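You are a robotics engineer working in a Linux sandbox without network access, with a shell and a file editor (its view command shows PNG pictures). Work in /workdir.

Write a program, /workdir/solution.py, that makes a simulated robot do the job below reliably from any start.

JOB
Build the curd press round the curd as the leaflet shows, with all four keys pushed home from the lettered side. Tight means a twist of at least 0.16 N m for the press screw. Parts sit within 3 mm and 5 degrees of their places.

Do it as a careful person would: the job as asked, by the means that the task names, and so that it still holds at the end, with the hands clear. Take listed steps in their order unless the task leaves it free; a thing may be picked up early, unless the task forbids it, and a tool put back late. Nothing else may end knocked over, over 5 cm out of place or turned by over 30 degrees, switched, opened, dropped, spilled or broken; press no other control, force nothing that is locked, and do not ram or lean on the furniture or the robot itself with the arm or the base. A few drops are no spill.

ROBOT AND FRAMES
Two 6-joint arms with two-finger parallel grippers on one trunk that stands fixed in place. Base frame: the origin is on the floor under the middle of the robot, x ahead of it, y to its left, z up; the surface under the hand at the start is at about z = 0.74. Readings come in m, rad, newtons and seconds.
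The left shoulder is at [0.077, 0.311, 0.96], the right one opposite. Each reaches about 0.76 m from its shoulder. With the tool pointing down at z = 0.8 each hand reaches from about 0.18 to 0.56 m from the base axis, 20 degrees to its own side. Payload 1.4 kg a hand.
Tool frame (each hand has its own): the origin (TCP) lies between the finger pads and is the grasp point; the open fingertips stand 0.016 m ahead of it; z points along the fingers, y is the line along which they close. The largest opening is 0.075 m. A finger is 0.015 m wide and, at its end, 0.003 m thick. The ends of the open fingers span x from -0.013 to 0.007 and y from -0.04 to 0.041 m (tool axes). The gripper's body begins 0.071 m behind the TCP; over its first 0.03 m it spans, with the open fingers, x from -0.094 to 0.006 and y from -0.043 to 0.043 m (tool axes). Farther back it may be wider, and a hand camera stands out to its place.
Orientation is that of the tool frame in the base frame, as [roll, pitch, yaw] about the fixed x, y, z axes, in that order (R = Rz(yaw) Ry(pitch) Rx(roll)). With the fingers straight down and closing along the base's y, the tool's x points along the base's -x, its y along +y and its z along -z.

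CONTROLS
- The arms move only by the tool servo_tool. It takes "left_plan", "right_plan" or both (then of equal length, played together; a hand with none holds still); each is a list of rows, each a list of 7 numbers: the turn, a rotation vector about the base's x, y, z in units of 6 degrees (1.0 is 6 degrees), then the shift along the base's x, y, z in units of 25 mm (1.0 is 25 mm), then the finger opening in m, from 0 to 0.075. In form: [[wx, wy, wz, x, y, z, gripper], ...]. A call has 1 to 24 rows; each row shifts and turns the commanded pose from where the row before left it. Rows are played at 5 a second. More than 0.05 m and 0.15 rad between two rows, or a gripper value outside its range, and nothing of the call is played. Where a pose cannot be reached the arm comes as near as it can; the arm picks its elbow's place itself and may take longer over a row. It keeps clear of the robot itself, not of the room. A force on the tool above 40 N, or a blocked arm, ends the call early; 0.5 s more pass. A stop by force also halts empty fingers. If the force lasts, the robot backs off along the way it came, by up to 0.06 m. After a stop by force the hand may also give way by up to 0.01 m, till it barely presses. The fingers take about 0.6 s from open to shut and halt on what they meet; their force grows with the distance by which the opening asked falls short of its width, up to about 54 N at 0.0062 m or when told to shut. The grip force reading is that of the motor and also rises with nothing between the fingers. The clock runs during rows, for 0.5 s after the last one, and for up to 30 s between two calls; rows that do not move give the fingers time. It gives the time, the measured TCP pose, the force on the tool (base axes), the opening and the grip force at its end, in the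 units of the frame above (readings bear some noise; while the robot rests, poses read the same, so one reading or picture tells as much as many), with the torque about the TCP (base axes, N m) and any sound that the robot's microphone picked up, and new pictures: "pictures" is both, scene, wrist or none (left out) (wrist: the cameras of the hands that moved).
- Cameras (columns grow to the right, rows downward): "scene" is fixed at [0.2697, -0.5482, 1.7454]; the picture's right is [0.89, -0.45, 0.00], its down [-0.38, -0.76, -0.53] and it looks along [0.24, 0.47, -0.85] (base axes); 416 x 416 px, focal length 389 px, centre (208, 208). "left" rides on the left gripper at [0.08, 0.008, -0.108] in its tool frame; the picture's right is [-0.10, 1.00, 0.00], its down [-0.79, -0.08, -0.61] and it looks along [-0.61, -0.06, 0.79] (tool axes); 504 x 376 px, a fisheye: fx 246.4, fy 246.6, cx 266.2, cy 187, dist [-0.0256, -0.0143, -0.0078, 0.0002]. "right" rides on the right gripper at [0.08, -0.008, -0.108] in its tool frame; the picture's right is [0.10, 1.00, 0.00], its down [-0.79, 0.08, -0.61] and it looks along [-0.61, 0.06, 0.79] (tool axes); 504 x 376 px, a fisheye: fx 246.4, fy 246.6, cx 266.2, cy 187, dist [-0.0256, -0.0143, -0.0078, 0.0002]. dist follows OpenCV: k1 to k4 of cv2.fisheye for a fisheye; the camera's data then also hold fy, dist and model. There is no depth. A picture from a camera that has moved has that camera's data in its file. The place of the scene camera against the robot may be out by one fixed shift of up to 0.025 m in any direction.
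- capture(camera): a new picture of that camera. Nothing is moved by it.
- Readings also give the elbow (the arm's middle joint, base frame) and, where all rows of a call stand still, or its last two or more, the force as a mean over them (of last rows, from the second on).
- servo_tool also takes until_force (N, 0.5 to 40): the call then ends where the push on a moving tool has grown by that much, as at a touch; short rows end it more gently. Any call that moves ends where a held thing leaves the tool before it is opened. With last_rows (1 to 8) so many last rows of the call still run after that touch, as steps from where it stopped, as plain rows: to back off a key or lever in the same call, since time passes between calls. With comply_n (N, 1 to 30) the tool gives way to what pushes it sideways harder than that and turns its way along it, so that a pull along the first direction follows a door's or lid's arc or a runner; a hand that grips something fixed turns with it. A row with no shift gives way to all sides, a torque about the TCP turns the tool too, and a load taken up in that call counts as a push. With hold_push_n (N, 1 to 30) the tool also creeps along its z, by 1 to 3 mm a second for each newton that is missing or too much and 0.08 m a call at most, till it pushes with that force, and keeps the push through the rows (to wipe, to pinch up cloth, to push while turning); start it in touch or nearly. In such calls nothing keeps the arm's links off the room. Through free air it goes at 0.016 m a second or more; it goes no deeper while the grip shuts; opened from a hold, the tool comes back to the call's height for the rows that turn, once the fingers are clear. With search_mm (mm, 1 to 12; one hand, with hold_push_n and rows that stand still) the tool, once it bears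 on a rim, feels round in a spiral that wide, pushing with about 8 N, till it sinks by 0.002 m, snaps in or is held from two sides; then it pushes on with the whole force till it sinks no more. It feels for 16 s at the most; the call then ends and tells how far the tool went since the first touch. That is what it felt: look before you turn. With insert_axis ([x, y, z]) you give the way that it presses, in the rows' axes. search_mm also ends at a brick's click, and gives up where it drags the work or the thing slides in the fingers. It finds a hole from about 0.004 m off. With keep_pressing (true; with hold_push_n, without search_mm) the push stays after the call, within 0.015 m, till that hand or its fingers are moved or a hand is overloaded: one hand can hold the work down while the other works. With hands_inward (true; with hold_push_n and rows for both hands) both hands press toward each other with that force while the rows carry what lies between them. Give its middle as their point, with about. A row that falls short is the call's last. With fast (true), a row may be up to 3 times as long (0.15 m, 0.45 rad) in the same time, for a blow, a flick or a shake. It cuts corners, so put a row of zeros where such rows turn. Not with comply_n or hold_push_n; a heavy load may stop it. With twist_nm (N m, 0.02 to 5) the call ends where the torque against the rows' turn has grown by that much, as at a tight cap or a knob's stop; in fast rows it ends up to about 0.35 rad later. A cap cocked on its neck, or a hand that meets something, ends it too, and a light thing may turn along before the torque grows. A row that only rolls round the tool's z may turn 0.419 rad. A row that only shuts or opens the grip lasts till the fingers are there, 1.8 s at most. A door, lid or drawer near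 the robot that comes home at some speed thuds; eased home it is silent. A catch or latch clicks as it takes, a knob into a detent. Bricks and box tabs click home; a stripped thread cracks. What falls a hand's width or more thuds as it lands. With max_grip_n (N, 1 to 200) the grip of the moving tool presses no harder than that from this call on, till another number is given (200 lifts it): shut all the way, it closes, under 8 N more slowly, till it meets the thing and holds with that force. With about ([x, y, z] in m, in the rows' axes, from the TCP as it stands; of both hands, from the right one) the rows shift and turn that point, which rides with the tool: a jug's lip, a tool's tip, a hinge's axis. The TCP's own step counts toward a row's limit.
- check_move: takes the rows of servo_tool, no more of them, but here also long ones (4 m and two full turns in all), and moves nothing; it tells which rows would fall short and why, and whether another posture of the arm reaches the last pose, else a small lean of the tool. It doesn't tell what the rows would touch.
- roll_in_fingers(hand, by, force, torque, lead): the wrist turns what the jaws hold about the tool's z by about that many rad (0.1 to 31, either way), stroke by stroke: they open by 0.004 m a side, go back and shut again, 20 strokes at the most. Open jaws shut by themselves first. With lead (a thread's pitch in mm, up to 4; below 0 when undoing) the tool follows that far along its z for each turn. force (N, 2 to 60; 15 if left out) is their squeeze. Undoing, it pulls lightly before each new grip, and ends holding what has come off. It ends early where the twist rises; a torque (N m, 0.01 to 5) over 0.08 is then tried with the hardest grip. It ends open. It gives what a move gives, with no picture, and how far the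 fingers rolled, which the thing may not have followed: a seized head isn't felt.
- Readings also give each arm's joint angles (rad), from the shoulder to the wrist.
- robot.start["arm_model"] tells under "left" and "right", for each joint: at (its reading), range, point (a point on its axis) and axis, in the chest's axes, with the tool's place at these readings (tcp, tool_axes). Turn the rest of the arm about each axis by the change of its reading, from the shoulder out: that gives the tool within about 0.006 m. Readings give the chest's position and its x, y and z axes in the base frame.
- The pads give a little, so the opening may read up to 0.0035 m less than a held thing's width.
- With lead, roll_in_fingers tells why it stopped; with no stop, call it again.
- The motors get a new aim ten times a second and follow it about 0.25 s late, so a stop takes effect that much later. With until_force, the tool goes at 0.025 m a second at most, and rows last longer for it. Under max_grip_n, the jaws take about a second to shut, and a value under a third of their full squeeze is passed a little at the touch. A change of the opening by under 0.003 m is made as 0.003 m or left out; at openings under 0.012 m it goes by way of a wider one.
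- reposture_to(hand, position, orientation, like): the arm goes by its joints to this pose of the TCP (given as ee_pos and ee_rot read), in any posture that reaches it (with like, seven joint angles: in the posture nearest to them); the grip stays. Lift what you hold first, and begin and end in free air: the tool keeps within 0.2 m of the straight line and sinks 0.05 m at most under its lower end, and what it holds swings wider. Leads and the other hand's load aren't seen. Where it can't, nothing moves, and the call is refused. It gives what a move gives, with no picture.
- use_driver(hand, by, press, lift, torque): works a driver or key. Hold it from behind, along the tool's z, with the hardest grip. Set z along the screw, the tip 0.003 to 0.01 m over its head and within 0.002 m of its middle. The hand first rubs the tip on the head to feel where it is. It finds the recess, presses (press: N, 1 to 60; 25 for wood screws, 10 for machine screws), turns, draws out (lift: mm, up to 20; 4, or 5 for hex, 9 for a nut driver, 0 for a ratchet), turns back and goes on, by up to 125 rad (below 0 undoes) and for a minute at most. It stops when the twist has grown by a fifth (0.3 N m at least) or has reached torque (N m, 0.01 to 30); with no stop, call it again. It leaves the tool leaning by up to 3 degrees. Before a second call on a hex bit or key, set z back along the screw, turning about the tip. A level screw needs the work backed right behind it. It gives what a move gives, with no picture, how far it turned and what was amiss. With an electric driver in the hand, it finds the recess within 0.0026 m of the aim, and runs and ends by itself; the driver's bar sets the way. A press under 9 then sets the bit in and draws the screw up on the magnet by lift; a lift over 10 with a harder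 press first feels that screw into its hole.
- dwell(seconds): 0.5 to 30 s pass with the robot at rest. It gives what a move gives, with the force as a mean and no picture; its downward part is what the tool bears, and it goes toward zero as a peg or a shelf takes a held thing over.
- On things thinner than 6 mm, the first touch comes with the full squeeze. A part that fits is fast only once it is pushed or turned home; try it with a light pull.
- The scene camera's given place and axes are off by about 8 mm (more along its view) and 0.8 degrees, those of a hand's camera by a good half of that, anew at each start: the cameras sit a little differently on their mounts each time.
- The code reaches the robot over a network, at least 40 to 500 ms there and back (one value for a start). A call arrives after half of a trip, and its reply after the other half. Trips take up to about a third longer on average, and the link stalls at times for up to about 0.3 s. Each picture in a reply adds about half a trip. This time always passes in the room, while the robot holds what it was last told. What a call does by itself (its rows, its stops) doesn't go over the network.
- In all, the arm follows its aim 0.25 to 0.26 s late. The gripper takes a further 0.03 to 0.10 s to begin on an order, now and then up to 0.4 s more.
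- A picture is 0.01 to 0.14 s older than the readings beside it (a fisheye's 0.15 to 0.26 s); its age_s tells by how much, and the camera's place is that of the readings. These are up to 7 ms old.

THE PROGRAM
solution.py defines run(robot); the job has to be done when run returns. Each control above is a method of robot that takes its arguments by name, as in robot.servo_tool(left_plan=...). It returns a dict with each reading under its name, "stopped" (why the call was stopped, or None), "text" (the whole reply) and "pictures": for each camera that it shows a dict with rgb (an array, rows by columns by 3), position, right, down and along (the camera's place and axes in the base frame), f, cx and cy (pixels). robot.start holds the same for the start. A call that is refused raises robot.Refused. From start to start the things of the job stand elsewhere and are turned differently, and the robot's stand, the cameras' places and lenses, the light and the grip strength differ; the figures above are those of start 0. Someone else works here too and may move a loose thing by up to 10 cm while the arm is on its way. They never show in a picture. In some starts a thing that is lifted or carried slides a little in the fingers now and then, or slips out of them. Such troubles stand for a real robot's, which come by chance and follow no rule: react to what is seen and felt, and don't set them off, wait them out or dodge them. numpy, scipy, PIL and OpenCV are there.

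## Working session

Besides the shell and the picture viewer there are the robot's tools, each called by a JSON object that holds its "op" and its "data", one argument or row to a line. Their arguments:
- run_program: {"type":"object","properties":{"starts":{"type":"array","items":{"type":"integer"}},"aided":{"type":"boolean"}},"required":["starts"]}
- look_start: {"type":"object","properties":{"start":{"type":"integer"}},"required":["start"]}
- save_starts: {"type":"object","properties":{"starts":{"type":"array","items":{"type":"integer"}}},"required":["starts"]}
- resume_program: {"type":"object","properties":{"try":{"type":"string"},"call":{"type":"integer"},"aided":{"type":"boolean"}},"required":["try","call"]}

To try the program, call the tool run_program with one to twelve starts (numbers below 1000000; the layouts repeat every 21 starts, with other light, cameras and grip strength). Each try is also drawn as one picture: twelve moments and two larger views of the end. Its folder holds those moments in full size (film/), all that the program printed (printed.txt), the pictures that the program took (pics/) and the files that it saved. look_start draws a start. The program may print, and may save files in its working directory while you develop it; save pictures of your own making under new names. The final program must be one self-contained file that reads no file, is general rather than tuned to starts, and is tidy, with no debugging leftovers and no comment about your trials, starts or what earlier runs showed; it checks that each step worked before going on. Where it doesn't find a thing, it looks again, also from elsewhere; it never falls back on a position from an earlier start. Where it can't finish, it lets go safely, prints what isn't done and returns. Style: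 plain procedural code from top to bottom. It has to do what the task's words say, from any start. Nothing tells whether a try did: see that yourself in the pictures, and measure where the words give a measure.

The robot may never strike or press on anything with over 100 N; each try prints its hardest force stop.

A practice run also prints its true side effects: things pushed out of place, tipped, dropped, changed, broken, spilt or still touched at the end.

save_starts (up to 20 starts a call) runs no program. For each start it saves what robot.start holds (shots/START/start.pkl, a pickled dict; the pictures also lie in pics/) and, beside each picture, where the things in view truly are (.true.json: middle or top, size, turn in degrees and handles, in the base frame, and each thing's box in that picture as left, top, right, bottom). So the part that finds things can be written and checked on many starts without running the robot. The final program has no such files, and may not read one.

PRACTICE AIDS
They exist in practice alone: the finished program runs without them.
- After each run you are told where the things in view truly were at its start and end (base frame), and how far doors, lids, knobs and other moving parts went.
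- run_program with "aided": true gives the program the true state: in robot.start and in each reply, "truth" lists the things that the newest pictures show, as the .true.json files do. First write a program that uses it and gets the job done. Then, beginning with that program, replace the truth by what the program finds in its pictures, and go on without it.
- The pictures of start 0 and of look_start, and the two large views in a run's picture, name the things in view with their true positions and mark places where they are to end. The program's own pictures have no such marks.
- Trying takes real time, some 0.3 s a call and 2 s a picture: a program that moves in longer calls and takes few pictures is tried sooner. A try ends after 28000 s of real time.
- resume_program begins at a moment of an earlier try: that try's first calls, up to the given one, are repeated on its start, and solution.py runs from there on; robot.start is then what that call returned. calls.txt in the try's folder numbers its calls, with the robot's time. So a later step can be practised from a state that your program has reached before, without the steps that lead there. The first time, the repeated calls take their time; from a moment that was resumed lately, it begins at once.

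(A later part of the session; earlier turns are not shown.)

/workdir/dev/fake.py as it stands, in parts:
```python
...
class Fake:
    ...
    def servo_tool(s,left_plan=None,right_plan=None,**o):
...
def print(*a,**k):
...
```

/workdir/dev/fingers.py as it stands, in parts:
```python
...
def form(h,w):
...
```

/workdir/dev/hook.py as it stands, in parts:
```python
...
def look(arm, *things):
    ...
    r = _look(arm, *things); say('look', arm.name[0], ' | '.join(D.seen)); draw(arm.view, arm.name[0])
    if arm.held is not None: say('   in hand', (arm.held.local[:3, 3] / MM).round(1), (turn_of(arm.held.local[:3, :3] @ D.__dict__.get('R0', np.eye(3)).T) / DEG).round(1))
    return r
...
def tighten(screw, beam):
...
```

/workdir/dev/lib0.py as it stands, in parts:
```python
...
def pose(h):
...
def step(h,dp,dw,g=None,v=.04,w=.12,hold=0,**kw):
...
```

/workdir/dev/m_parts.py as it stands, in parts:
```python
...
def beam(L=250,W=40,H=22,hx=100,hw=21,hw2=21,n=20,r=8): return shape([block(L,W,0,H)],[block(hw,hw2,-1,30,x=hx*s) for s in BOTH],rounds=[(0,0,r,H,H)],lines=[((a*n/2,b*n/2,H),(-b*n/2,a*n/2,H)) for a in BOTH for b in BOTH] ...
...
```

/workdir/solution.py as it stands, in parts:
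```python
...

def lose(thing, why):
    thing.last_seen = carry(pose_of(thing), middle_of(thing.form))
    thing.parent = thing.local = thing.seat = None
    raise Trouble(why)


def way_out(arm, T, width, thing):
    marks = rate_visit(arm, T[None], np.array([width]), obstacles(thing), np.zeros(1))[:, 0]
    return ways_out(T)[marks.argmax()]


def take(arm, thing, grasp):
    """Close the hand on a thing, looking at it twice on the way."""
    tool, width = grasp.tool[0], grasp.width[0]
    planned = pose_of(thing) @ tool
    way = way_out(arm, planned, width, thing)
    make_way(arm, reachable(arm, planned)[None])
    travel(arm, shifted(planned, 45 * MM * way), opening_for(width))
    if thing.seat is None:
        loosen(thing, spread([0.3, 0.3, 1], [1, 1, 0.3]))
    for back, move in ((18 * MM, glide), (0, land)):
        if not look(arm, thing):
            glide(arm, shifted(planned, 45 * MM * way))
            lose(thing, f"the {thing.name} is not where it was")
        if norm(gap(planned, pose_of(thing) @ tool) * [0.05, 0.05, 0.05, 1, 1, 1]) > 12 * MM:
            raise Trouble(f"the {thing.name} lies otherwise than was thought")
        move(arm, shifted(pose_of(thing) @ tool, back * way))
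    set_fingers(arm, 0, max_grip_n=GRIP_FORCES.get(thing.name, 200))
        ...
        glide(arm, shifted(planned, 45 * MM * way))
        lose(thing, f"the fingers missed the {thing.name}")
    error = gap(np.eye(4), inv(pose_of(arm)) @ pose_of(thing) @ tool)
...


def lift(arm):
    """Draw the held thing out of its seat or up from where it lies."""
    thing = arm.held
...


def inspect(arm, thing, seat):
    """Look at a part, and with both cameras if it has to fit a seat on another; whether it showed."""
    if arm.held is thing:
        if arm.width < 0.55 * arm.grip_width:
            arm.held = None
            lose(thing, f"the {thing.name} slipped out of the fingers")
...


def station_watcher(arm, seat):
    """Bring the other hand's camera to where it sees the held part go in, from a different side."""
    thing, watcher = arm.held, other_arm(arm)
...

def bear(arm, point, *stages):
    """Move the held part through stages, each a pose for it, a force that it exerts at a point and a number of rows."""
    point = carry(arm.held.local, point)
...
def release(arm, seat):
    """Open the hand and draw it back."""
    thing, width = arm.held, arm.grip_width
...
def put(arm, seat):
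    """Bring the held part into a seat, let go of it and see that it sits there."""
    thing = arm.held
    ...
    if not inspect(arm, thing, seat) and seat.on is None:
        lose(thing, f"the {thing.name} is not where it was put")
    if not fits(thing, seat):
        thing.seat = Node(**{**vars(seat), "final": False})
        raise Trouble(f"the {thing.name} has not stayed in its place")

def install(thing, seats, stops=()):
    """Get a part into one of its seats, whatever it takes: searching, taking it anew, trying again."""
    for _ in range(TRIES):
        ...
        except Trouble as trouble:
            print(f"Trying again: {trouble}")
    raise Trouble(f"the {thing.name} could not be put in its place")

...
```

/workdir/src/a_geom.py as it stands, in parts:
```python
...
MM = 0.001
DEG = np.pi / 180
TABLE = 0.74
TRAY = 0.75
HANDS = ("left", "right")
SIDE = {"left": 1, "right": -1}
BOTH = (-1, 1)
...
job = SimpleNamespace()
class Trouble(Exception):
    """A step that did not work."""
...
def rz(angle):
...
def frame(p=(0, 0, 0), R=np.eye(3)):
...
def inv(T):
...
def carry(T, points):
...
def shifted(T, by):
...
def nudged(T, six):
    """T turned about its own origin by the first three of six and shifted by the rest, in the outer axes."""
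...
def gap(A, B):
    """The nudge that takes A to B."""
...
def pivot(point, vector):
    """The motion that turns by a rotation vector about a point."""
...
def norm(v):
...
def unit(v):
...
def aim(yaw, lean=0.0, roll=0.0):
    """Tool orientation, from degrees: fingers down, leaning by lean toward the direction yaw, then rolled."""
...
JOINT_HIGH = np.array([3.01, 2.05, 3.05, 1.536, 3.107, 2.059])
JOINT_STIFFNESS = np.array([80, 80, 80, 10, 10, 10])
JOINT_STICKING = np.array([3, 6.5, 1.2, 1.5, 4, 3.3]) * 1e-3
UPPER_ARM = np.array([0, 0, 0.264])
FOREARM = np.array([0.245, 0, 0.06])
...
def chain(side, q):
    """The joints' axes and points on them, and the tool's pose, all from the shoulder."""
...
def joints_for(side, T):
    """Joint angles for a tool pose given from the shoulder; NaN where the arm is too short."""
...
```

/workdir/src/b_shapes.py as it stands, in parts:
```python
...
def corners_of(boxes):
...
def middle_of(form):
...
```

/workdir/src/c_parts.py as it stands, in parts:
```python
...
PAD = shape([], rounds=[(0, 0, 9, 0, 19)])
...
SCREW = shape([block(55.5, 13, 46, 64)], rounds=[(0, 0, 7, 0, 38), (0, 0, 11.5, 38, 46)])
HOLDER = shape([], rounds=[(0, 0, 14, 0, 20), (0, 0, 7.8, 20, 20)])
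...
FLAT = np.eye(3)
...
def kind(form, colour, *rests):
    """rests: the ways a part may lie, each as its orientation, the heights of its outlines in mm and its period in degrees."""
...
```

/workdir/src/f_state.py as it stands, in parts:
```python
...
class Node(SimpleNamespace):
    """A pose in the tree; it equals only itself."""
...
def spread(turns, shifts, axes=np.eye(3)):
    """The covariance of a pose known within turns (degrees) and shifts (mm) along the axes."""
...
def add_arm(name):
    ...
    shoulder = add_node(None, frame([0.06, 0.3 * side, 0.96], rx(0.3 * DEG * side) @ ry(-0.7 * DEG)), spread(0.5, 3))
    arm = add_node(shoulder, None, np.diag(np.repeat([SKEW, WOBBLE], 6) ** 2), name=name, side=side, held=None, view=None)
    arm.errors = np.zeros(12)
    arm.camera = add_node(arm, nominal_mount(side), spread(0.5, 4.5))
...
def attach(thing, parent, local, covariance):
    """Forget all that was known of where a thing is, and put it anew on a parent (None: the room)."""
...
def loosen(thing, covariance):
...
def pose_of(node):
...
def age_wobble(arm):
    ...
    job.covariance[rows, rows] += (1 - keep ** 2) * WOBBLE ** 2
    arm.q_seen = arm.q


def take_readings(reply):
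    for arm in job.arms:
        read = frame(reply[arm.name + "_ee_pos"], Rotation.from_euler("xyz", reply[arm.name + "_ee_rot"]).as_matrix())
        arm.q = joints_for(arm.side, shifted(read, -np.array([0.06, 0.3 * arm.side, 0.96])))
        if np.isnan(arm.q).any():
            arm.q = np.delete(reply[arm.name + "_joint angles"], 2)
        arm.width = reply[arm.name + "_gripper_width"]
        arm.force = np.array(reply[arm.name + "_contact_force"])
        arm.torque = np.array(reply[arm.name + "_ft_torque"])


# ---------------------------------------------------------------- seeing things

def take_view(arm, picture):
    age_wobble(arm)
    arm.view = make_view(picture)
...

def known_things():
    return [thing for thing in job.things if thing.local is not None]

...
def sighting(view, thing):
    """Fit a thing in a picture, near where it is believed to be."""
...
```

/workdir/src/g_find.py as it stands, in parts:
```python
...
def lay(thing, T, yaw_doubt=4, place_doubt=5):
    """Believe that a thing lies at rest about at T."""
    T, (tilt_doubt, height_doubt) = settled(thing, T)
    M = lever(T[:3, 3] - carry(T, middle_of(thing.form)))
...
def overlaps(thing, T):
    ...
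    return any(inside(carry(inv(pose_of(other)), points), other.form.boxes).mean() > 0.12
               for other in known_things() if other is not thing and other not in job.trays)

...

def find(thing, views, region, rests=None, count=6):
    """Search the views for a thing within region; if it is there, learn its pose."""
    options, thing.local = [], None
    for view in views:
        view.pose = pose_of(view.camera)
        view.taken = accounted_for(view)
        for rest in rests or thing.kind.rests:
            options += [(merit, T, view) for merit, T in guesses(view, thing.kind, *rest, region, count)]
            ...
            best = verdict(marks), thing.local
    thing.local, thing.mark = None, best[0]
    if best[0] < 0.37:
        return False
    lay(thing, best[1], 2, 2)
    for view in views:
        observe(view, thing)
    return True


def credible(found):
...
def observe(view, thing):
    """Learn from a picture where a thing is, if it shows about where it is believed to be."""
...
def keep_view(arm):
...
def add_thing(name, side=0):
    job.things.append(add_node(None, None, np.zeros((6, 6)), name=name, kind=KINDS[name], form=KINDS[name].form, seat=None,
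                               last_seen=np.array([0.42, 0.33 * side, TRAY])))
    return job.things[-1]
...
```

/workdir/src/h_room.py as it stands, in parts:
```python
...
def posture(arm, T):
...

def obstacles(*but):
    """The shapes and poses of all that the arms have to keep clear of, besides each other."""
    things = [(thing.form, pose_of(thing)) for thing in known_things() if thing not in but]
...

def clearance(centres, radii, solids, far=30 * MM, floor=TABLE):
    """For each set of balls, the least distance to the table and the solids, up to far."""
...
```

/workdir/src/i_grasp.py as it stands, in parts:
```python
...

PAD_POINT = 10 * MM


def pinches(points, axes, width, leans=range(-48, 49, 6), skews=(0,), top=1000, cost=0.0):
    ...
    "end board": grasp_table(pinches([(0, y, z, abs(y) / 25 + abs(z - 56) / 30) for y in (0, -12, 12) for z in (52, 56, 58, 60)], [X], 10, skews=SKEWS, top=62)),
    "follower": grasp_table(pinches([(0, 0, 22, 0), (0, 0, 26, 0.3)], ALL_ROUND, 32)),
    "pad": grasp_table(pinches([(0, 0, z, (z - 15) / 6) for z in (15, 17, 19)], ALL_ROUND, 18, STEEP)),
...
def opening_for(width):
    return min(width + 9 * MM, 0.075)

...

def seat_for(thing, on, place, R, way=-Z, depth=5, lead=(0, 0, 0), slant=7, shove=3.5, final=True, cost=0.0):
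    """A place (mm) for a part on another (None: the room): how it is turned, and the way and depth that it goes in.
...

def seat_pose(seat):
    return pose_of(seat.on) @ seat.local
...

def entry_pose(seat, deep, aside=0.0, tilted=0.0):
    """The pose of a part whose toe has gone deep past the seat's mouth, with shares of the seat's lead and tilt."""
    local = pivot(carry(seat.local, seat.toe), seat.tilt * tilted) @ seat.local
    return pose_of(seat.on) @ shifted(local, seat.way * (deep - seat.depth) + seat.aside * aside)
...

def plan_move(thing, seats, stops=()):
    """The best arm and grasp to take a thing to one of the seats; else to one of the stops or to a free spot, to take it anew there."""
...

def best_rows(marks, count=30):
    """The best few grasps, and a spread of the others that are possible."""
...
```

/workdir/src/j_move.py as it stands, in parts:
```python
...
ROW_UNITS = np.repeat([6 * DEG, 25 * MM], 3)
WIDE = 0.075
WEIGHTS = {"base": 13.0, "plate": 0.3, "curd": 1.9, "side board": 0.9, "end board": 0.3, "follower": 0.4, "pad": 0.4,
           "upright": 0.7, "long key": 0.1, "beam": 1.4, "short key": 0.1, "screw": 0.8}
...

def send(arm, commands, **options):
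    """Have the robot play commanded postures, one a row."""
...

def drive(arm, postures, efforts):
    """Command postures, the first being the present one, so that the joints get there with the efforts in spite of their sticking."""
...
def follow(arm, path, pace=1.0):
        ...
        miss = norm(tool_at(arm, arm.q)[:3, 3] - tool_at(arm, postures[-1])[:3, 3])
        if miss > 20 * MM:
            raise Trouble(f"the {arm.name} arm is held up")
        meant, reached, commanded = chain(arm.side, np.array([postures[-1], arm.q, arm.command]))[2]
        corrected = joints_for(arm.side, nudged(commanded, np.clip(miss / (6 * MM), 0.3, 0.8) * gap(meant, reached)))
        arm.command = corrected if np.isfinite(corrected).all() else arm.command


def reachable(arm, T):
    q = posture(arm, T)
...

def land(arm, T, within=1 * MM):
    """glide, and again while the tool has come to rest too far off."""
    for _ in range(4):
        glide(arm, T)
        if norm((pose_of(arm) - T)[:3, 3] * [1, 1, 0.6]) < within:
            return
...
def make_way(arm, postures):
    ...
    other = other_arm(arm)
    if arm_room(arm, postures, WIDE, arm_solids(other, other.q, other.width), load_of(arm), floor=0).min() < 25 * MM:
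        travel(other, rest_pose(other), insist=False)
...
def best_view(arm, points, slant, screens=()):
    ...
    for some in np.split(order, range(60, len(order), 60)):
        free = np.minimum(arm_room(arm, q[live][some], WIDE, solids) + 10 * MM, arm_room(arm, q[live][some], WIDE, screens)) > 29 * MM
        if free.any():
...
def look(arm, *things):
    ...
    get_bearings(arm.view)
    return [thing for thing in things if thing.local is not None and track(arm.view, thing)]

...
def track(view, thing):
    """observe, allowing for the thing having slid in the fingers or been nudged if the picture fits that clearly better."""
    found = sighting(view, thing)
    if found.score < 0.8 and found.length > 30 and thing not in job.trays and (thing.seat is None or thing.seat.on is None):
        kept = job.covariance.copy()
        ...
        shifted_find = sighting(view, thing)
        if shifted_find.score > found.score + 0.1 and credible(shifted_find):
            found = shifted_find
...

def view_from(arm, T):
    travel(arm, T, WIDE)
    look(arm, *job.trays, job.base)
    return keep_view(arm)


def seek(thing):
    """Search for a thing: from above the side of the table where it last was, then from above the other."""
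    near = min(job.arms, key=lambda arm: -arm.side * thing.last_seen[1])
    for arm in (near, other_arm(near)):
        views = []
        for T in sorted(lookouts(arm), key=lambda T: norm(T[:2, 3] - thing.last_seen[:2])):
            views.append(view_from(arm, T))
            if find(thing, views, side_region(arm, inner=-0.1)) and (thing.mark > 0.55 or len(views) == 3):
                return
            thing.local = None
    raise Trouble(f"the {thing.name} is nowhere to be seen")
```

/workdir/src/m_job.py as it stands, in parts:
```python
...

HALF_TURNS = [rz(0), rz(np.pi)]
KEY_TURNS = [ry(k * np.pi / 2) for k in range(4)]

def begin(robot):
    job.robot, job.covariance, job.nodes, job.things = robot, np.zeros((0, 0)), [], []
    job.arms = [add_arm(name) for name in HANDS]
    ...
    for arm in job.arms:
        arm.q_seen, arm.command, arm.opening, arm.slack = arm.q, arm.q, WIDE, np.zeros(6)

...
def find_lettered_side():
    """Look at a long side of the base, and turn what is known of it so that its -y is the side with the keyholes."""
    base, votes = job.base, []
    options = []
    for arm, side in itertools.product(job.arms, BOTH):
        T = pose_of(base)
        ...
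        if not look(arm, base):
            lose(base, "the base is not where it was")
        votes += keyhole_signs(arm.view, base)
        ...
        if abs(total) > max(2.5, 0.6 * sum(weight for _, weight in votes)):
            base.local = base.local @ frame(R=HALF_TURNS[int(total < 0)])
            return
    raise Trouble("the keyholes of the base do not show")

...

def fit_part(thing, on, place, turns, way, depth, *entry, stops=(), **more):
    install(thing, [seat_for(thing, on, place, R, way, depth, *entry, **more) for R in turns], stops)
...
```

View /workdir/tmp/a.png

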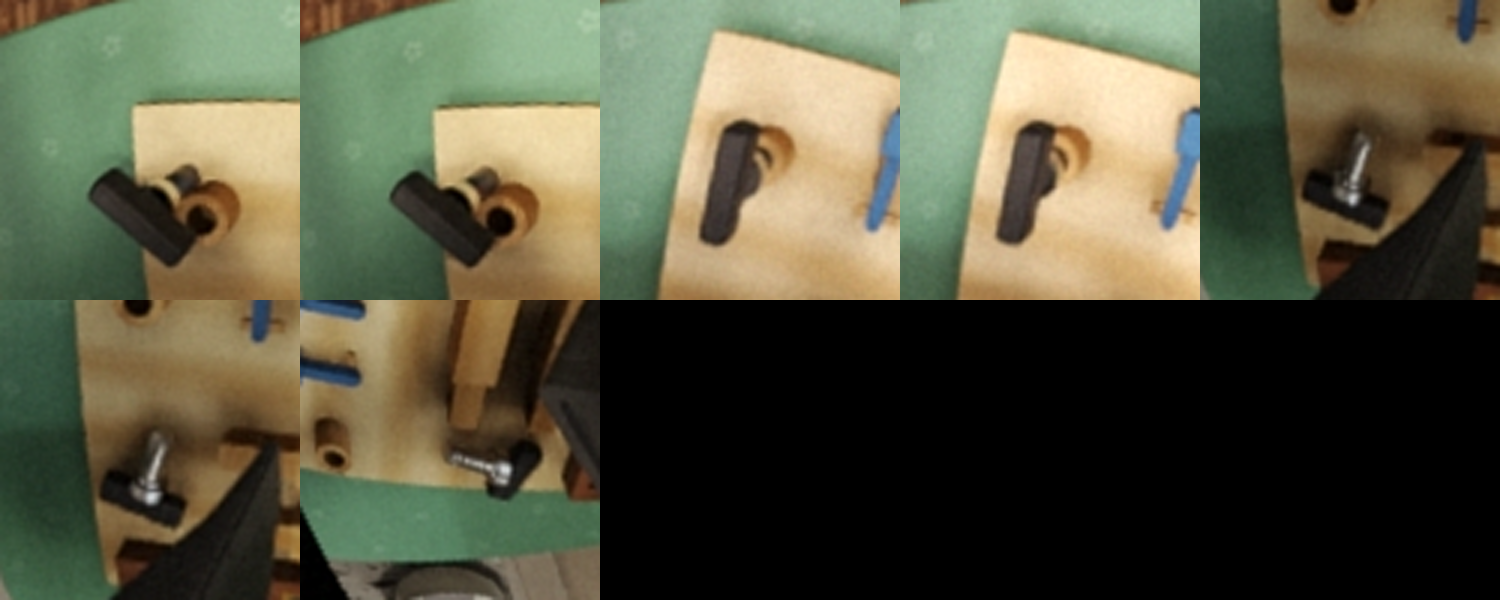

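```bash
cd /workdir; cp -r src src_v1; python3 - <<'E'
import re
def sub(f,a,b,n=1):
    s=open(f).read();assert s.count(a)>=1,(f,a);open(f,'w').write(s.replace(a,b) if n==0 else s.replace(a,b,n))
sub('src/a_geom.py','''JOINT_STIFFNESS = np.array([80, 80, 80, 10, 10, 10])
JOINT_STICKING = np.array([3, 6.5, 1.2, 1.5, 4, 3.3]) * 1e-3
''','''JOINT_FLEX = np.array([0.13, 0.13, 0.13, 0.067, 0.067, 0.067])
JOINT_STIFFNESS = np.array([80, 80, 80, 10, 10, 10]) / (1 + JOINT_FLEX)
JOINT_BACKLASH = np.array([1.6, 0, 0, 0, 0.5, 0]) * 1e-3
JOINT_STICKING = np.array([4.2, 6.0, 1.8, 2.1, 4.9, 3.0]) * 1e-3
''')
s=open('src/f_state.py').read()
a=s.index('def take_readings');b=s.index('# ---------------------------------------------------------------- seeing things')
s=s[:a]+'''def take_readings(reply):
    """The joints' angles are what the motors read, less backlash and flexing. An arm without a command is commanded to where it is."""
    for arm in job.arms:
        tool = frame(reply[arm.name + "_ee_pos"], Rotation.from_euler("xyz", reply[arm.name + "_ee_rot"]).as_matrix())
        read = joints_for(arm.side, shifted(tool, -np.array([0.06, 0.3 * arm.side, 0.96])))
        if np.isnan(read).any():
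            read = np.delete(reply[arm.name + "_joint angles"], 2)
        if arm.command is None:
            arm.command, arm.slack = read, np.zeros(6)
        arm.play = np.where(np.abs(read - arm.read) < 0.01, np.clip(arm.play + (read - arm.read) / 0.001, -1, 1), arm.slack)
        arm.read, arm.q = read, read - arm.play * JOINT_BACKLASH - (arm.command - read) * JOINT_FLEX
        arm.width = reply[arm.name + "_gripper_width"]


'''+s[b:]
s=s.replace('''name=name, side=side, held=None, view=None)
    arm.errors = np.zeros(12)''','''name=name, side=side, held=None, view=None,
                   command=None, opening=WIDE, read=np.zeros(6), play=np.zeros(6))
    arm.errors = np.zeros(12)''')
s=s.replace('''def known_things():
    return [thing for thing in job.things if thing.local is not None]''','''def is_known(node):
    return node is None or node in job.arms or (node.local is not None and is_known(node.parent))


def known_things():
    return [thing for thing in job.things if is_known(thing)]''')
open('src/f_state.py','w').write(s)
sub('src/a_geom.py','TRAY = 0.75\n','TRAY = 0.75\nWIDE = 0.075\n')
sub('src/j_move.py','WIDE = 0.075\n','')
sub('src/g_find.py','''    """Believe that a thing lies at rest about at T."""
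''','''    """Believe that a thing lies at rest about at T. Both ends of the pad are alike: its top is taken to be the one toward the robot."""
    if thing.form is PAD and T[0, 2] > 0 and abs(T[2, 2]) < 0.7:
        T = T @ pivot(middle_of(PAD), np.pi * X)
''')
sub('src/g_find.py','if other is not thing and other not in job.trays)','if other is not thing and other not in job.trays and other.form is not HOLDER)')
sub('src/g_find.py','''        thing.local = None
        return False
    for view in views:
        observe(view, thing)
    return True
''','''        thing.local = None
        return False
    for view in views:
        observe(view, thing)
    thing.lost = False
    return True
''')
sub('src/g_find.py','''def find(thing, views, region, rests=None, count=6):
    """Search the views for a thing within region; if it is there, learn its pose."""
    options, thing.local = [], None
''','''def find(thing, views, region, least=0.37, count=6):
    """Search the views for a thing within region; if it gets at least that mark, learn its pose."""
    options, parent, local, thing.local = [], thing.parent, thing.local, None
''')
sub('src/g_find.py','for rest in rests or thing.kind.rests:','for rest in thing.kind.rests:')
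sub('src/g_find.py','''    thing.local, thing.mark = None, best[0]
    if best[0] < 0.37:
        return False
    lay(thing, best[1], 2, 2)
    for view in views:
        observe(view, thing)
    return True
''','''    thing.mark = best[0]
    if best[0] < least:
        attach(thing, parent, local, spread(2, 2))
        return False
    lay(thing, best[1], 2, 2)
    for view in views:
        observe(view, thing)
    thing.lost, thing.seat = False, None
    return True
''')
sub('src/g_find.py','''seat=None,
                               last_seen=np.array([0.42, 0.33 * side, TRAY])))''','''seat=None,
                               lost=True, side=side))''')
sub('src/h_room.py','far=30 * MM, floor','far=50 * MM, floor')
sub('src/h_room.py','''def obstacles(*but):
    """The shapes and poses of all that the arms have to keep clear of, besides each other."""''','''def obstacles(*but):
    """The shapes and poses of all that the arms have to keep clear of, besides each other; a lost thing counts where it last was."""''')

s=open('src/i_grasp.py').read()
a=s.index('def seat_for');b=s.index('def seat_pose')
s=s[:a]+'''def seat_for(thing, on, place, R, way=-Z, depth=5, lead=(0, 0, 0), slant=(0, 0, 0), shoves=(), rest=0, cost=0.0):
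    """A place (mm) for a part on another (None: the room): how it is turned, and the way and depth that it goes in.

    With a lead, the part is offered that far aside and slanted by so many degrees, so that one corner, its toe,
    goes in first; the shoves (N), one after the other, take the toe into the seat's corner.
    With a rest, the hand lets go so many mm short of the place and then pokes the part home.
    """
    local, aside = frame((np.array(place) - rest * way) * MM, R), np.array(lead) * MM
    corners = carry(local, corners_of(thing.form.boxes).reshape(-1, 3))
    front = corners[corners @ way > (corners @ way).max() - 0.5 * MM]
    middle, half = (front.max(0) + front.min(0)) / 2, np.ptp(front, axis=0) / 2
    return Node(on=on, local=local, way=way, depth=(depth - rest) * MM, rest=rest * MM, cost=cost, aside=aside,
                slant=np.sign(aside) * slant * DEG, shoves=[-np.sign(aside) * shove for shove in shoves],
                toe=carry(inv(local), middle - np.sign(aside) * half), foot=carry(inv(local), middle), sole=carry(inv(local), front))


def moved_seat(seat, by):
    """The seat as if it lay elsewhere; its mouth moves only sideways."""
    return Node(**{**vars(seat), "local": shifted(seat.local, by), "depth": seat.depth + by @ seat.way})


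'''+s[b:]
s=s.replace('''def entry_pose(seat, deep, aside=0.0, tilted=0.0):
    """The pose of a part whose toe has gone deep past the seat's mouth, with shares of the seat's lead and tilt."""
    local = pivot(carry(seat.local, seat.toe), seat.tilt * tilted) @ seat.local''','''def entry_pose(seat, deep, aside=0.0, slanted=0.0):
    """The pose of a part whose toe has gone deep past the seat's mouth, with shares of the seat's lead and slant."""
    local = pivot(carry(seat.local, seat.toe), np.cross(seat.way, seat.slant * slanted)) @ seat.local''')
a=s.index('def plan_move');b=s.index('def best_rows')
s=s[:a]+'''def plan_move(thing, seats):
    """The best arm and grasp to take a thing to one of the seats; else to a free spot, to take it anew there."""
    table, solids = GRASPS[thing.name], obstacles(thing)
    if thing.parent in job.arms:
        arms, picks = [thing.parent], [np.zeros(1)]
        first = grasp_table((inv(thing.local)[None], inv(thing.local)[None], [thing.parent.grip_width], [0.0]))
    else:
        arms, first = job.arms, table
        picks = [rate_pick(arm, table, pose_of(thing), solids, -seat_way(thing.seat) if thing.seat else Z).max(0) for arm in arms]
    options = [(-np.inf, None, 0, None)]
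    for (arm, pick), seat in itertools.product(zip(arms, picks), seats):
        rows = np.flatnonzero(np.isfinite(pick))
        if len(rows):
            marks = pick[rows] + rate_seat(arm, thing, some_of(first, rows), seat, solids)
            options.append((marks.max(), arm, rows[marks.argmax()], seat))
    if max(option[0] for option in options) < -1.3 - min((seat.cost for seat in seats), default=0):
        spots = free_spots(thing, solids)
        onward = np.full(len(spots), -6.0)
        for arm in job.arms if seats else ():
            place = np.max([rate_seat(arm, thing, table, seat, solids) for seat in seats], 0)
            rows = best_rows(place)
            onward = np.maximum(onward, (rate_pick(arm, some_of(table, rows), spots[:, None], solids).max(0) + place[rows]).max(1, initial=-np.inf))
        for arm, pick in zip(arms, picks):
            rows = best_rows(pick)
            marks = rate_place(arm, some_of(first, rows), spots[:, None], [shifted(spots[:, None], 20 * MM * Z)], solids).max(0)
            marks += pick[rows] + onward[:, None] - 0.5
            if marks.size:
                k, i = np.unravel_index(marks.argmax(), marks.shape)
                options.append((marks[k, i], arm, rows[i], seat_for(thing, None, spots[k, :3, 3] / MM, spots[k, :3, :3])))
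    mark, arm, row, seat = max(options, key=lambda option: option[0])
    if arm is None:
        raise Trouble(f"no hand can take the {thing.name} to its place")
    return SimpleNamespace(mark=mark, arm=arm, grasp=some_of(first, [row]), seat=seat)


'''+s[b:]+'''

FINGERTIPS = np.array([(x, s * y, z) for x, y, z in ((-6.3, 1.5, 14.2), (7.5, 2, 16.3), (8, 6.3, -12.7), (-41, 2, -26)) for s in BOTH]) * MM
KEY_END = -22 * MM * Y


def plan_poke(key, seat):
    """The arm, and its tool's pose when the key is home, for pushing the key with shut fingertips while the camera sees it from the side."""
    way, end = seat_way(seat), carry(seat_pose(seat), KEY_END)
    swing, lean, roll = np.array(list(itertools.product(range(-45, 46, 15), range(15, 66, 10), range(-180, 180, 15)))).T
    R = aim(np.arctan2(way[1], way[0]) / DEG + swing, lean, roll)
    shares = np.exp((way @ R) @ FINGERTIPS.T / (1.5 * MM))
    tips = shares @ FINGERTIPS / shares.sum(1, keepdims=True)
    tools, options = frame(end, R) @ frame(-tips), []
    for arm in job.arms:
        marks = np.where(tips[:, 2] > 13.5 * MM, 0.0, -np.inf)
        for back in np.linspace(-4 * MM, misfit(key, seat)[0] + 15 * MM, 3):
            marks = rate_poses(arm, shifted(tools, -back * way), np.full(len(R), -OPENING_ROOM), obstacles(key), marks)
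        marks -= (unit(carry(tools, arm.camera.local[:3, 3]) - end - 25 * MM * way) @ way) ** 2 + 0.3 * (1 - way @ R[:, :, 2].T)
        options.append((marks.max(), arm, tools[marks.argmax()]))
    mark, arm, T = max(options, key=lambda option: option[0])
    if not np.isfinite(mark):
        raise Trouble(f"no hand can push the {key.name} home")
    return arm, T
'''
s=s.replace('return min(width + 9 * MM, 0.075)','return min(width + OPENING_ROOM, WIDE)').replace('PAD_POINT = 10 * MM\n','PAD_POINT = 10 * MM\nOPENING_ROOM = 9 * MM\n')
open('src/i_grasp.py','w').write(s)

s=open('src/j_move.py').read()
a=s.index('def send');b=s.index('def drive')
s=s[:a]+'''def lose(thing, why):
    thing.lost = True
    raise Trouble(why)


def send(arm, commands, **options):
    """Have the robot play commanded postures, one a row, and see that the hand still has what it held."""
    T = chain(arm.side, np.vstack([arm.command, commands]))[2]
    steps = gap(T[:-1], T[1:])
    parts = np.maximum(norm(steps[:, :3]) / 0.149, norm(steps[:, 3:]) / 0.049).astype(int) + 1
    rows = [[*map(float, step / ROW_UNITS), float(arm.opening)] for step in np.repeat(steps / parts[:, None], parts, 0)]
    for first in range(0, len(rows), 24):
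        reply = job.robot.servo_tool(**{arm.name + "_plan": rows[first:first + 24]}, **options)
        arm.command = None if reply["stopped"] else commands[-1]
        if reply["stopped"]:
            break
    take_readings(reply)
    thing = arm.held
    if thing is not None and (arm.width < 0.55 * arm.grip_width - 1 * MM or "left the tool" in (reply["stopped"] or "")):
        arm.held = thing.seat = None
        lay(thing, pose_of(thing))
        lose(thing, f"the {thing.name} slipped out of the fingers")
    if reply["stopped"]:
        raise Trouble(f"the {arm.name} arm was stopped: {reply['stopped']}")


'''+s[b:]
s=s.replace('''        if miss > 20 * MM:
            raise Trouble(f"the {arm.name} arm is held up")
        meant, reached, commanded = chain(arm.side, np.array([postures[-1], arm.q, arm.command]))[2]
        corrected = joints_for(arm.side, nudged(commanded, np.clip(miss / (6 * MM), 0.3, 0.8) * gap(meant, reached)))
        arm.command = corrected if np.isfinite(corrected).all() else arm.command
''','''        meant, reached, commanded = chain(arm.side, np.array([postures[-1], arm.q, arm.command]))[2]
        corrected = joints_for(arm.side, nudged(commanded, np.clip(miss / (8 * MM), 0.25, 0.9) * gap(meant, reached)))
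        arm.command = corrected if np.isfinite(corrected).all() else arm.q
        if miss > 20 * MM:
            raise Trouble(f"the {arm.name} arm is held up")
''')
s=s.replace('''def land(arm, T, within=1 * MM):
    """glide, and again while the tool has come to rest too far off."""
    for _ in range(4):
        glide(arm, T)
        if norm((pose_of(arm) - T)[:3, 3] * [1, 1, 0.6]) < within:''','''def land(arm, T):
    """glide, and again while the tool has come to rest too far off."""
    for _ in range(4):
        glide(arm, T)
        if norm((pose_of(arm) - T)[:3, 3]) < 1.8 * MM:''')
s=s.replace('load_of(arm), floor=0).min() < 25 * MM','load_of(arm), floor=0).min() < 35 * MM')
s=s.replace('free = np.minimum(arm_room(arm, q[live][some], WIDE, solids) + 10 * MM, arm_room(arm, q[live][some], WIDE, screens)) > 29 * MM',
 'free = (arm_room(arm, q[live][some], WIDE, solids) > 19 * MM) & (arm_room(arm, q[live][some], WIDE, screens, floor=0) > 45 * MM)')
s=s.replace('if thing.local is not None and track(arm.view, thing)]','if is_known(thing) and track(arm.view, thing)]')
s=s.replace('''    found = sighting(view, thing)
    if found.score < 0.8 and found.length > 30 and thing not in job.trays and (thing.seat is None or thing.seat.on is None):''','''    found = sighting(view, thing)
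    if found.score < 0.8 and found.length > 30 and thing not in job.trays and (thing.parent in job.arms or thing.seat is None or thing.seat.on is None):''')
s=s.replace('''        if shifted_find.score > found.score + 0.1 and credible(shifted_find):''','''        ample = thing is not job.base or (shifted_find.score > 0.65 and shifted_find.length > 400)
        if shifted_find.score > found.score + 0.1 and credible(shifted_find) and ample:''')
a=s.index('def view_from')
s=s[:a]+'''def view_from(arm, T):
    travel(arm, T, WIDE if arm.held is None else None)
    look(arm, *(thing for thing in (*job.trays, job.base) if not thing.lost))
    return keep_view(arm)


def seek(thing):
    """Search for a thing: from above the side of the table where it last was, then from above the other."""
    last = frame([0.42, 0.33 * thing.side, TRAY]) if thing.local is None else pose_of(thing)
    for arm in sorted(job.arms, key=lambda arm: (arm.held is not None, -arm.side * last[1, 3])):
        views = []
        for T in sorted(lookouts(arm), key=lambda T: norm(T[:2, 3] - last[:2, 3])):
            views.append(view_from(arm, T))
            if find(thing, views, side_region(arm, inner=-0.15), 0.55 if len(views) < 3 else 0.37):
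                if thing is job.base and thing.local[:3, 0] @ last[:3, 0] < 0:
                    thing.local = thing.local @ frame(R=rz(np.pi))
                return
    raise Trouble(f"the {thing.name} is nowhere to be seen")
'''
open('src/j_move.py','w').write(s)
E
cat > src/k_skills.py <<'E'


# ---------------------------------------------------------------- taking and putting

TRIES = 10
ENTRIES = 5
GRIP_FORCES = {"curd": 3.5}
SQUASHES = {"curd": 10 * MM}


def way_out(arm, T, width, thing):
    marks = rate_visit(arm, T[None], np.array([width]), obstacles(thing), np.zeros(1))[:, 0]
    return ways_out(T)[marks.argmax()]


def take(arm, thing, grasp):
    """Close the hand on a thing, looking at it twice on the way."""
    tool, width = grasp.tool[0], grasp.width[0]
    planned = pose_of(thing) @ tool
    way = way_out(arm, planned, width, thing)
    make_way(arm, reachable(arm, planned)[None])
    travel(arm, shifted(planned, 45 * MM * way), opening_for(width))
    if thing.seat is None:
        loosen(thing, spread([0.3, 0.3, 1], [1, 1, 0.3]))
    for back, move in ((18 * MM, glide), (0, land)):
        if not look(arm, thing) and thing.parent not in (job.base, *job.built):
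            glide(arm, shifted(planned, 45 * MM * way))
            lose(thing, f"the {thing.name} is not where it was")
        if norm(gap(planned, pose_of(thing) @ tool) * [0.05, 0.05, 0.05, 1, 1, 1]) > 12 * MM:
            raise Trouble(f"the {thing.name} lies otherwise than was thought")
        move(arm, shifted(pose_of(thing) @ tool, back * way))
    set_fingers(arm, 0, max_grip_n=GRIP_FORCES.get(thing.name, 200))
    if not -SQUASHES.get(thing.name, 4.5 * MM) < arm.width - width < 2.5 * MM:
        set_fingers(arm, opening_for(width))
        glide(arm, shifted(planned, 45 * MM * way))
        lose(thing, f"the fingers missed the {thing.name}")
    error = gap(np.eye(4), inv(pose_of(arm)) @ pose_of(thing) @ tool)
    attach(thing, arm, nudged(np.eye(4), error * [0, 1, 0, 1, 0, 1]) @ inv(grasp.gripped[0]), np.zeros((6, 6)))
    loosen(thing, slide_of(thing, [0.7, 2, 0.7], [1.5, 0.4, 1.5]))
    if thing.name == "follower":
        loosen(thing, spread([0, 0, 3], 0, thing.local))
    arm.held, arm.grip_width = thing, width


def lift(arm):
    """Draw the held thing out of its seat or up from where it lies."""
    thing = arm.held
    seat, thing.seat = thing.seat, None
    out = -seat_way(seat) * max(seat.depth - misfit(thing, seat)[0] + 10 * MM, 25 * MM) if seat else 25 * MM * Z
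    glide(arm, shifted(pose_of(arm), out))
    inspect(arm, thing, None)


def inspect(arm, thing, seat):
    """Look at a part, and with both cameras if it has to fit a seat on another; whether it showed.

    The squeezed curd has no true outline, so it is not looked for while it is held.
    """
    if arm.held is thing:
        loosen(thing, slide_of(thing, [0.03, 0.4, 0.03], [0.3, 0.02, 0.3]))
    sought = [] if arm.held is thing and thing.name in SQUASHES else [thing]
    if seat is None or seat.on is None:
        return bool(sought and look(arm, thing))
    seen = look(arm, job.base, *job.built, *sought) + look(other_arm(arm), job.base, *job.built, *sought)
    if job.base not in seen:
        lose(job.base, "the base is not where it was")
    return thing in seen


def station_watcher(arm, seat):
    """Bring the other hand's camera to where it sees the held part go in, from a different side."""
    thing, watcher = arm.held, other_arm(arm)
    inward = (thing.form.points - seat.foot) @ (seat.local[:3, :3].T @ seat.way)
    showing = min(0, misfit(thing, seat)[0] - seat.depth)
    rim = thing.form.points[(inward < showing + 1 * MM) & (inward > showing - (20 if seat.way[2] else 50) * MM)]
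    points = carry(pose_of(thing), rim[::max(1, len(rim) // 24)])
    own = unit(pose_of(arm.camera)[:3, 3] - points.mean(0))
    home = seat_pose(seat) @ inv(thing.local)
    postures = [arm.q, posture(arm, home), posture(arm, shifted(home, 45 * MM * way_out(arm, home, arm.width, thing)))]
    screens = [part for q in postures if np.isfinite(q).all() for part in arm_solids(arm, q, opening_for(arm.width))]
    _, T = best_view(watcher, points, lambda ways: 1.5 * (ways @ own) ** 2 + np.abs(ways[:, 2] - 0.55), screens)
    if T is not None and route(watcher, posture(watcher, T), WIDE) is not None:
        travel(watcher, T, WIDE, insist=False)


def bear(arm, point, *stages):
    """Move the held part through stages, each a pose for it, a force that it exerts at a point and a number of rows."""
    point = carry(arm.held.local, point)
    postures, efforts = [arm.q], [arm.command - arm.slack * JOINT_STICKING - arm.q]
    for T, force, rows in stages:
        q = reachable(arm, T @ inv(arm.held.local))
        postures.extend(np.linspace(postures[-1], q, rows + 1)[1:])
        efforts.extend(np.linspace(efforts[-1], give(arm, q, force * np.ones(3), point) + burden(arm, q), rows + 1)[1:])
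    drive(arm, np.array(postures), np.array(efforts))


def line_up(arm, seat):
    """Hold the part just before the mouth of its seat."""
    thing = arm.held
    for _ in range(3):
        glide(arm, entry_pose(seat, -5 * MM, 1, 1) @ inv(thing.local))
        if seat.on is None:
            return
        inspect(arm, thing, seat)
        if norm(carry(pose_of(thing), seat.toe) - carry(entry_pose(seat, -5 * MM, 1, 1), seat.toe)) < 3.5 * MM:
            return


def enter(arm, seat):
    """Set the part's toe into the mouth of its seat, shove it into the corner and right it there; whether it stayed in."""
    thing, way, aside = arm.held, seat_way(seat), np.abs(np.sign(seat.aside))
    bear(arm, seat.toe, (entry_pose(seat, min(seat.depth, 4 * MM), 1, 1), 0, 5))
    for shove in seat.shoves:
        slanted, aside = aside, aside * (shove == 0)
        force, deep = pose_of(seat.on)[:3, :3] @ shove, sunk(thing, seat, seat.toe)
        bear(arm, seat.toe, (entry_pose(seat, deep, aside, slanted), 2 * way + force, 7),
             (entry_pose(seat, min(seat.depth, deep + 4 * MM), aside, slanted), way + 0.45 * force, 4))
        deep = sunk(thing, seat, seat.toe)
        if deep < (2.5 if aside.any() else 0.8) * MM:
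            return False
        if not aside.any():
            bear(arm, seat.foot, (entry_pose(seat, deep), 2.5 * way + 0.8 * force, 7), (entry_pose(seat, min(seat.depth, deep + 4 * MM)), 1.5 * way, 5))
    return True


def push(arm, seat):
    """Push the held part along its seat till it is home, wriggling it where it sticks; how deep it has got."""
    thing, way, stalls = arm.held, seat_way(seat), 0
    deep = sunk(thing, seat, seat.foot)
    while deep < seat.depth - 2 * MM and stalls < (3 if deep > 3 * MM else 2):
        ahead = entry_pose(seat, min(seat.depth, deep + (12 if deep > 8 * MM else 7) * MM))
        turns = [pose_of(seat.on)[:3, :3] @ np.roll(seat.way, k) * s * 1.5 * DEG for k in range(3) for s in BOTH if stalls]
        wriggles = [(pivot(carry(ahead, seat.foot), vector) @ ahead, 1.5 * stalls * way, 3) for vector in turns]
        bear(arm, seat.foot, *wriggles, (ahead, 1.5 * stalls * way, 4))
        deep, before = sunk(thing, seat, seat.foot), deep
        stalls = stalls + 1 if deep < before + 3 * MM else 0
    return deep


def rest_in(arm, seat, deep):
    """Press the held part lightly down, and let the seat take its weight."""
    weight, down = WEIGHTS[arm.held.name] * -Z, seat.way[2] * Z
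    bear(arm, seat.foot, (entry_pose(seat, min(seat.depth, deep + 2 * MM)), weight + 1.5 * down, 4),
         (entry_pose(seat, min(seat.depth, deep + 1 * MM)), weight + 0.7 * down, 2))


def is_in(thing, seat):
    """Whether a part is so far in its seat that it stays there when it is let go."""
    short, beside, angle = misfit(thing, seat)
    return short < max(3.5 * MM, seat.depth - 16 * MM) and beside < 3.5 * MM and angle < 6 * DEG


def fits(thing, seat):
    _, beside, angle = misfit(thing, seat)
    if seat.on is None:
        return beside < 15 * MM and angle < 7 * DEG
    return seat.depth - sunk(thing, seat, seat.sole).min() < 2.2 * MM and beside < 2.2 * MM and angle < 3.5 * DEG


def leave(arm, seat):
    """Count the held part as lying in its seat."""
    thing, arm.held = arm.held, None
    attach(thing, seat.on, inv(pose_of(seat.on)) @ pose_of(thing), spread(1.2, 1 + np.abs(seat.way)))
    if seat.on is None:
        lay(thing, thing.local, 1.5, 1.5)
    return thing


def release(arm, seat):
    """Open the hand and draw it back."""
    way = way_out(arm, pose_of(arm), arm.grip_width, arm.held)
    leave(arm, seat).seat = seat
    set_fingers(arm, opening_for(arm.grip_width))
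    glide(arm, shifted(pose_of(arm), 45 * MM * way))


def insert(arm, seat):
    """Work the held part into a seat; after a miss it is drawn back and aimed a little differently."""
    thing = arm.held
    for attempt in range(ENTRIES):
        across = np.roll(seat.way, 1) * np.cos(2.4 * attempt) + np.roll(seat.way, 2) * np.sin(2.4 * attempt)
        aimed = moved_seat(seat, across * max(0, attempt - 1) * 0.7 * MM)
        inside_already = attempt == 0 and engaged(thing, seat)
        if not inside_already:
            line_up(arm, aimed)
        if inside_already or enter(arm, aimed):
            rest_in(arm, aimed, push(arm, aimed))
            if seat.on is None:
                return
            shake(thing, seat)
            inspect(arm, thing, seat)
            if is_in(thing, seat):
                return
        out = max(0, sunk(thing, seat, seat.sole).max()) + 5 * MM
        bear(arm, seat.foot, (shifted(pose_of(thing), -out * seat_way(seat)), 0, 4 + int(out / (5 * MM))))
        shake(thing, seat)
    lose(job.base, f"the {thing.name} did not go in")


def shake(thing, seat):
    """Allow for what pushing may have moved: the press, the part that has the seat, and a part in the fingers."""
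    loosen(job.base, spread([0, 0, 0.1], [0.3, 0.3, 0]) if seat.way[2] else spread([0, 0, 0.5], [1, 1, 0]))
    if seat.on is not job.base:
        loosen(seat.on, spread(0.4, 0.4))
    if thing.parent in job.arms:
        loosen(thing, slide_of(thing, [0.3, 1.5, 0.3], [0.7, 0.1, 0.7]))


def put(arm, seat):
    """Bring the held part into a seat, let go of it and see that it sits there."""
    thing = arm.held
    if not engaged(thing, seat):
        make_way(arm, reachable(arm, seat_pose(seat) @ inv(thing.local))[None])
        travel(arm, entry_pose(seat, -15 * MM, 1, 1) @ inv(thing.local))
    if seat.on is not None:
        station_watcher(arm, seat)
    inspect(arm, thing, seat)
    insert(arm, seat)
    release(arm, seat)
    if not inspect(arm, thing, seat) and seat.on is None:
        lose(thing, f"the {thing.name} is not where it was put")
    if not (is_in if seat.rest or thing.form is SCREW else fits)(thing, seat):
        thing.seat = moved_seat(seat, np.zeros(3))
        raise Trouble(f"the {thing.name} has not stayed in its place")


def poke(key):
    """Push a key that is part of the way in right home with shut fingertips, harder each time that it is seen to be short."""
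    seat = moved_seat(key.seat, key.seat.way * key.seat.rest)
    arm, T = plan_poke(key, seat)
    hold = inv(T) @ seat_pose(seat)
    make_way(arm, reachable(arm, T)[None])
    travel(arm, shifted(T, -seat_way(seat) * (misfit(key, seat)[0] + 15 * MM)), 0)
    inspect(arm, key, seat)
    for force in (3, 4.5, 6):
        attach(key, arm, hold, np.zeros((6, 6)))
        arm.held, arm.grip_width = key, 0
        try:
            bear(arm, seat.foot, (entry_pose(seat, min(seat.depth, push(arm, seat))), force * seat_way(seat), 6))
        finally:
            leave(arm, seat)
        felt = misfit(key, seat)[0]
        key.local = shifted(seat.local, -seat.way * max(0, felt))
        glide(arm, entry_pose(seat, seat.depth - felt - 15 * MM) @ inv(hold))
        shake(key, seat)
        if not inspect(arm, key, seat) and felt < -9 * MM:
            lose(key, f"the {key.name} is not in its hole")
        if misfit(key, seat)[0] < 1.2 * MM:
            break
    if not fits(key, seat):
        raise Trouble(f"the {key.name} has not gone home")


def advance(thing, seats):
    """Take a part one move on toward one of its seats; whether it is home."""
    for part in (job.base, thing):
        if part.lost:
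            seek(part)
    if thing.seat in seats and thing.seat.rest and thing.parent not in job.arms:
        poke(thing)
        return True
    plan = plan_move(thing, seats)
    if plan.arm.held is None:
        take(plan.arm, thing, plan.grasp)
        if not engaged(thing, plan.seat):
            lift(plan.arm)
            plan = plan_move(thing, seats)
    put(plan.arm, plan.seat)
    return plan.seat in seats and not plan.seat.rest


def persist(failure, step, *arguments):
    """Repeat a step till it tells that it is done."""
    for _ in range(TRIES):
        try:
            if step(*arguments):
                return
        except Trouble as trouble:
            print(f"Trying again: {trouble}")
    raise Trouble(failure)


def install(thing, seats):
    """Get a part into one of its seats, whatever it takes: searching, taking it anew, trying again."""
    persist(f"the {thing.name} could not be put in its place", advance, thing, seats)
    if thing is not job.base:
        job.built.append(thing)
E
python3 - <<'E'
s=open('/workdir/src/m_job.py').read()
s=s.replace('job.robot, job.covariance, job.nodes, job.things = robot, np.zeros((0, 0)), [], []','job.robot, job.covariance, job.nodes, job.things, job.built = robot, np.zeros((0, 0)), [], [], []')
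s=s.replace('arm.q_seen, arm.command, arm.opening, arm.slack = arm.q, arm.q, WIDE, np.zeros(6)','arm.q_seen = arm.q')
s=s.replace('''    base, votes = job.base, []
    options = []
''','''    base, votes, options = job.base, [], []
    if base.lost:
        seek(base)
''').replace('''[int(total < 0)])
            return
''','''[int(total < 0)])
            return True
''')
a=s.index('def fit_part')
s=s[:a]+'''def fit_part(thing, on, place, turns, *entry, **more):
    install(thing, [seat_for(thing, on, place, R, *entry, **more) for R in turns])


def build():
    """The steps of the leaflet; of each pair, the far one goes in first."""
    base = job.base
    (plate,), (curd,), (follower,), (pad,), (beam,), (screw,) = map(parts, ("plate", "curd", "follower", "pad", "beam", "screw"))
    side_boards, end_boards, uprights, long_keys, short_keys = map(parts, ("side board", "end board", "upright", "long key", "short key"))
    persist("the lettered side of the base is not known", find_lettered_side)
    install(base, base_seats())
    fit_part(plate, base, (0, 0, -3), HALF_TURNS, -Z, 3, (3, 0, 0), (3.3, 0, 0), [(3.5, 0, 0)])
    fit_part(curd, base, (0, 0, 8), HALF_TURNS)
    for board, side, R in zip(side_boards, BOTH, HALF_TURNS):
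        fit_part(board, base, (0, 37.4 * side, -12), [R], -Z, 12, (4, 3 * side, 0), (3.5, 4.5, 0), [(0, 3, 0), (3.5, 0, 0)])
    for board, end in zip(end_boards, (1, -1)):
        fit_part(board, base, (50 * end, 0, 0), HALF_TURNS, -Z, 62, (2.5 * end, -2.5, 0), (10, 5, 0), [(3, 0, 0), (0, 2.5, 0)])
    fit_part(follower, base, (0, 0, 48), HALF_TURNS, -Z, 14, (3, -3, 0), (3.3, 4.9, 0), [(2.8, 2.8, 0)])
    fit_part(pad, follower, (0, 0, 23), QUARTER_TURNS, -Z, 8, (2.5 * np.sign(follower.local[0, 0]), 0, 0), (9, 0, 0), [(2.8, 0, 0)])
    for upright, end in zip(uprights, (1, -1)):
        fit_part(upright, base, (100 * end, 0, -32), HALF_TURNS, -Z, 32, (3 * end, 3, 0), (7, 7, 0), [(3, 3, 0)])
    for key, end in zip(long_keys, (1, -1)):
        fit_part(key, base, (100 * end, -65, -18.7), KEY_TURNS, Y, 88, rest=42)
    fit_part(beam, base, (0, 0, 100.5), HALF_TURNS, -Z, 46)
    for key, upright in zip(short_keys, uprights):
        flip = HALF_TURNS[int(upright.local[0, 0] < 0)].round()
        fit_part(key, upright, flip @ [0, -20, 159.5], [flip @ R for R in KEY_TURNS], flip @ Y, 31, rest=7)
    fit_part(screw, beam, (0, 0, 16), EIGHTH_TURNS, -Z, 6, (2 * np.sign(beam.local[0, 0]), 0, 0), (8, 0, 0), [(2.5, 0, 0)])
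    tighten(screw, beam)


def stand_clear(arm):
    """Put down what the hand still holds, and draw the arm back to its rest."""
    try:
        if arm.held is not None and engaged(arm.held, arm.held.seat or seat_for(arm.held, None, (0, 0, 0), FLAT)):
            release(arm, arm.held.seat)
        elif arm.held is not None:
            put(arm, plan_move(arm.held, []).seat)
        travel(arm, rest_pose(arm), WIDE, insist=False)
    except Trouble as trouble:
        print(f"The {arm.name} hand is not clear: {trouble}")


def run(robot):
    begin(robot)
    try:
        survey()
        build()
    except Trouble as trouble:
        print(f"The press is not finished: {trouble}")
    for arm in job.arms:
        stand_clear(arm)
'''
s=s.replace('''HALF_TURNS = [rz(0), rz(np.pi)]
''','''HALF_TURNS, QUARTER_TURNS, EIGHTH_TURNS = (rz(np.arange(n) * 2 * np.pi / n) for n in (2, 4, 8))
''')
s=s.replace('''        if arm.held is not None and engaged(arm.held, arm.held.seat or seat_for(arm.held, None, (0, 0, 0), FLAT)):
            release(arm, arm.held.seat)
        elif arm.held is not None:''','''        if arm.held is not None:''')
open('/workdir/src/m_job.py','w').write(s)
E
grep -n "torque\|\.force\|final\|last_seen" src/*.py
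```

```text
src/k_skills.py:240:        finally:
src/l_screw.py:38:    """The torque about the downward axis that the tool exerts, from how far the joints lag."""
src/l_screw.py:39:    torques = (arm.command - arm.slack * JOINT_STICKING - arm.q) * JOINT_STIFFNESS
src/l_screw.py:42:    return -np.linalg.lstsq(basis, torques / (JOINT_STIFFNESS * (JOINT_STICKING + 0.002)), rcond=None)[0][0]
src/l_screw.py:75:            print("twist", round(end / DEG), round(twist, 3), arm.torque, round(arm.width / MM, 1))
```

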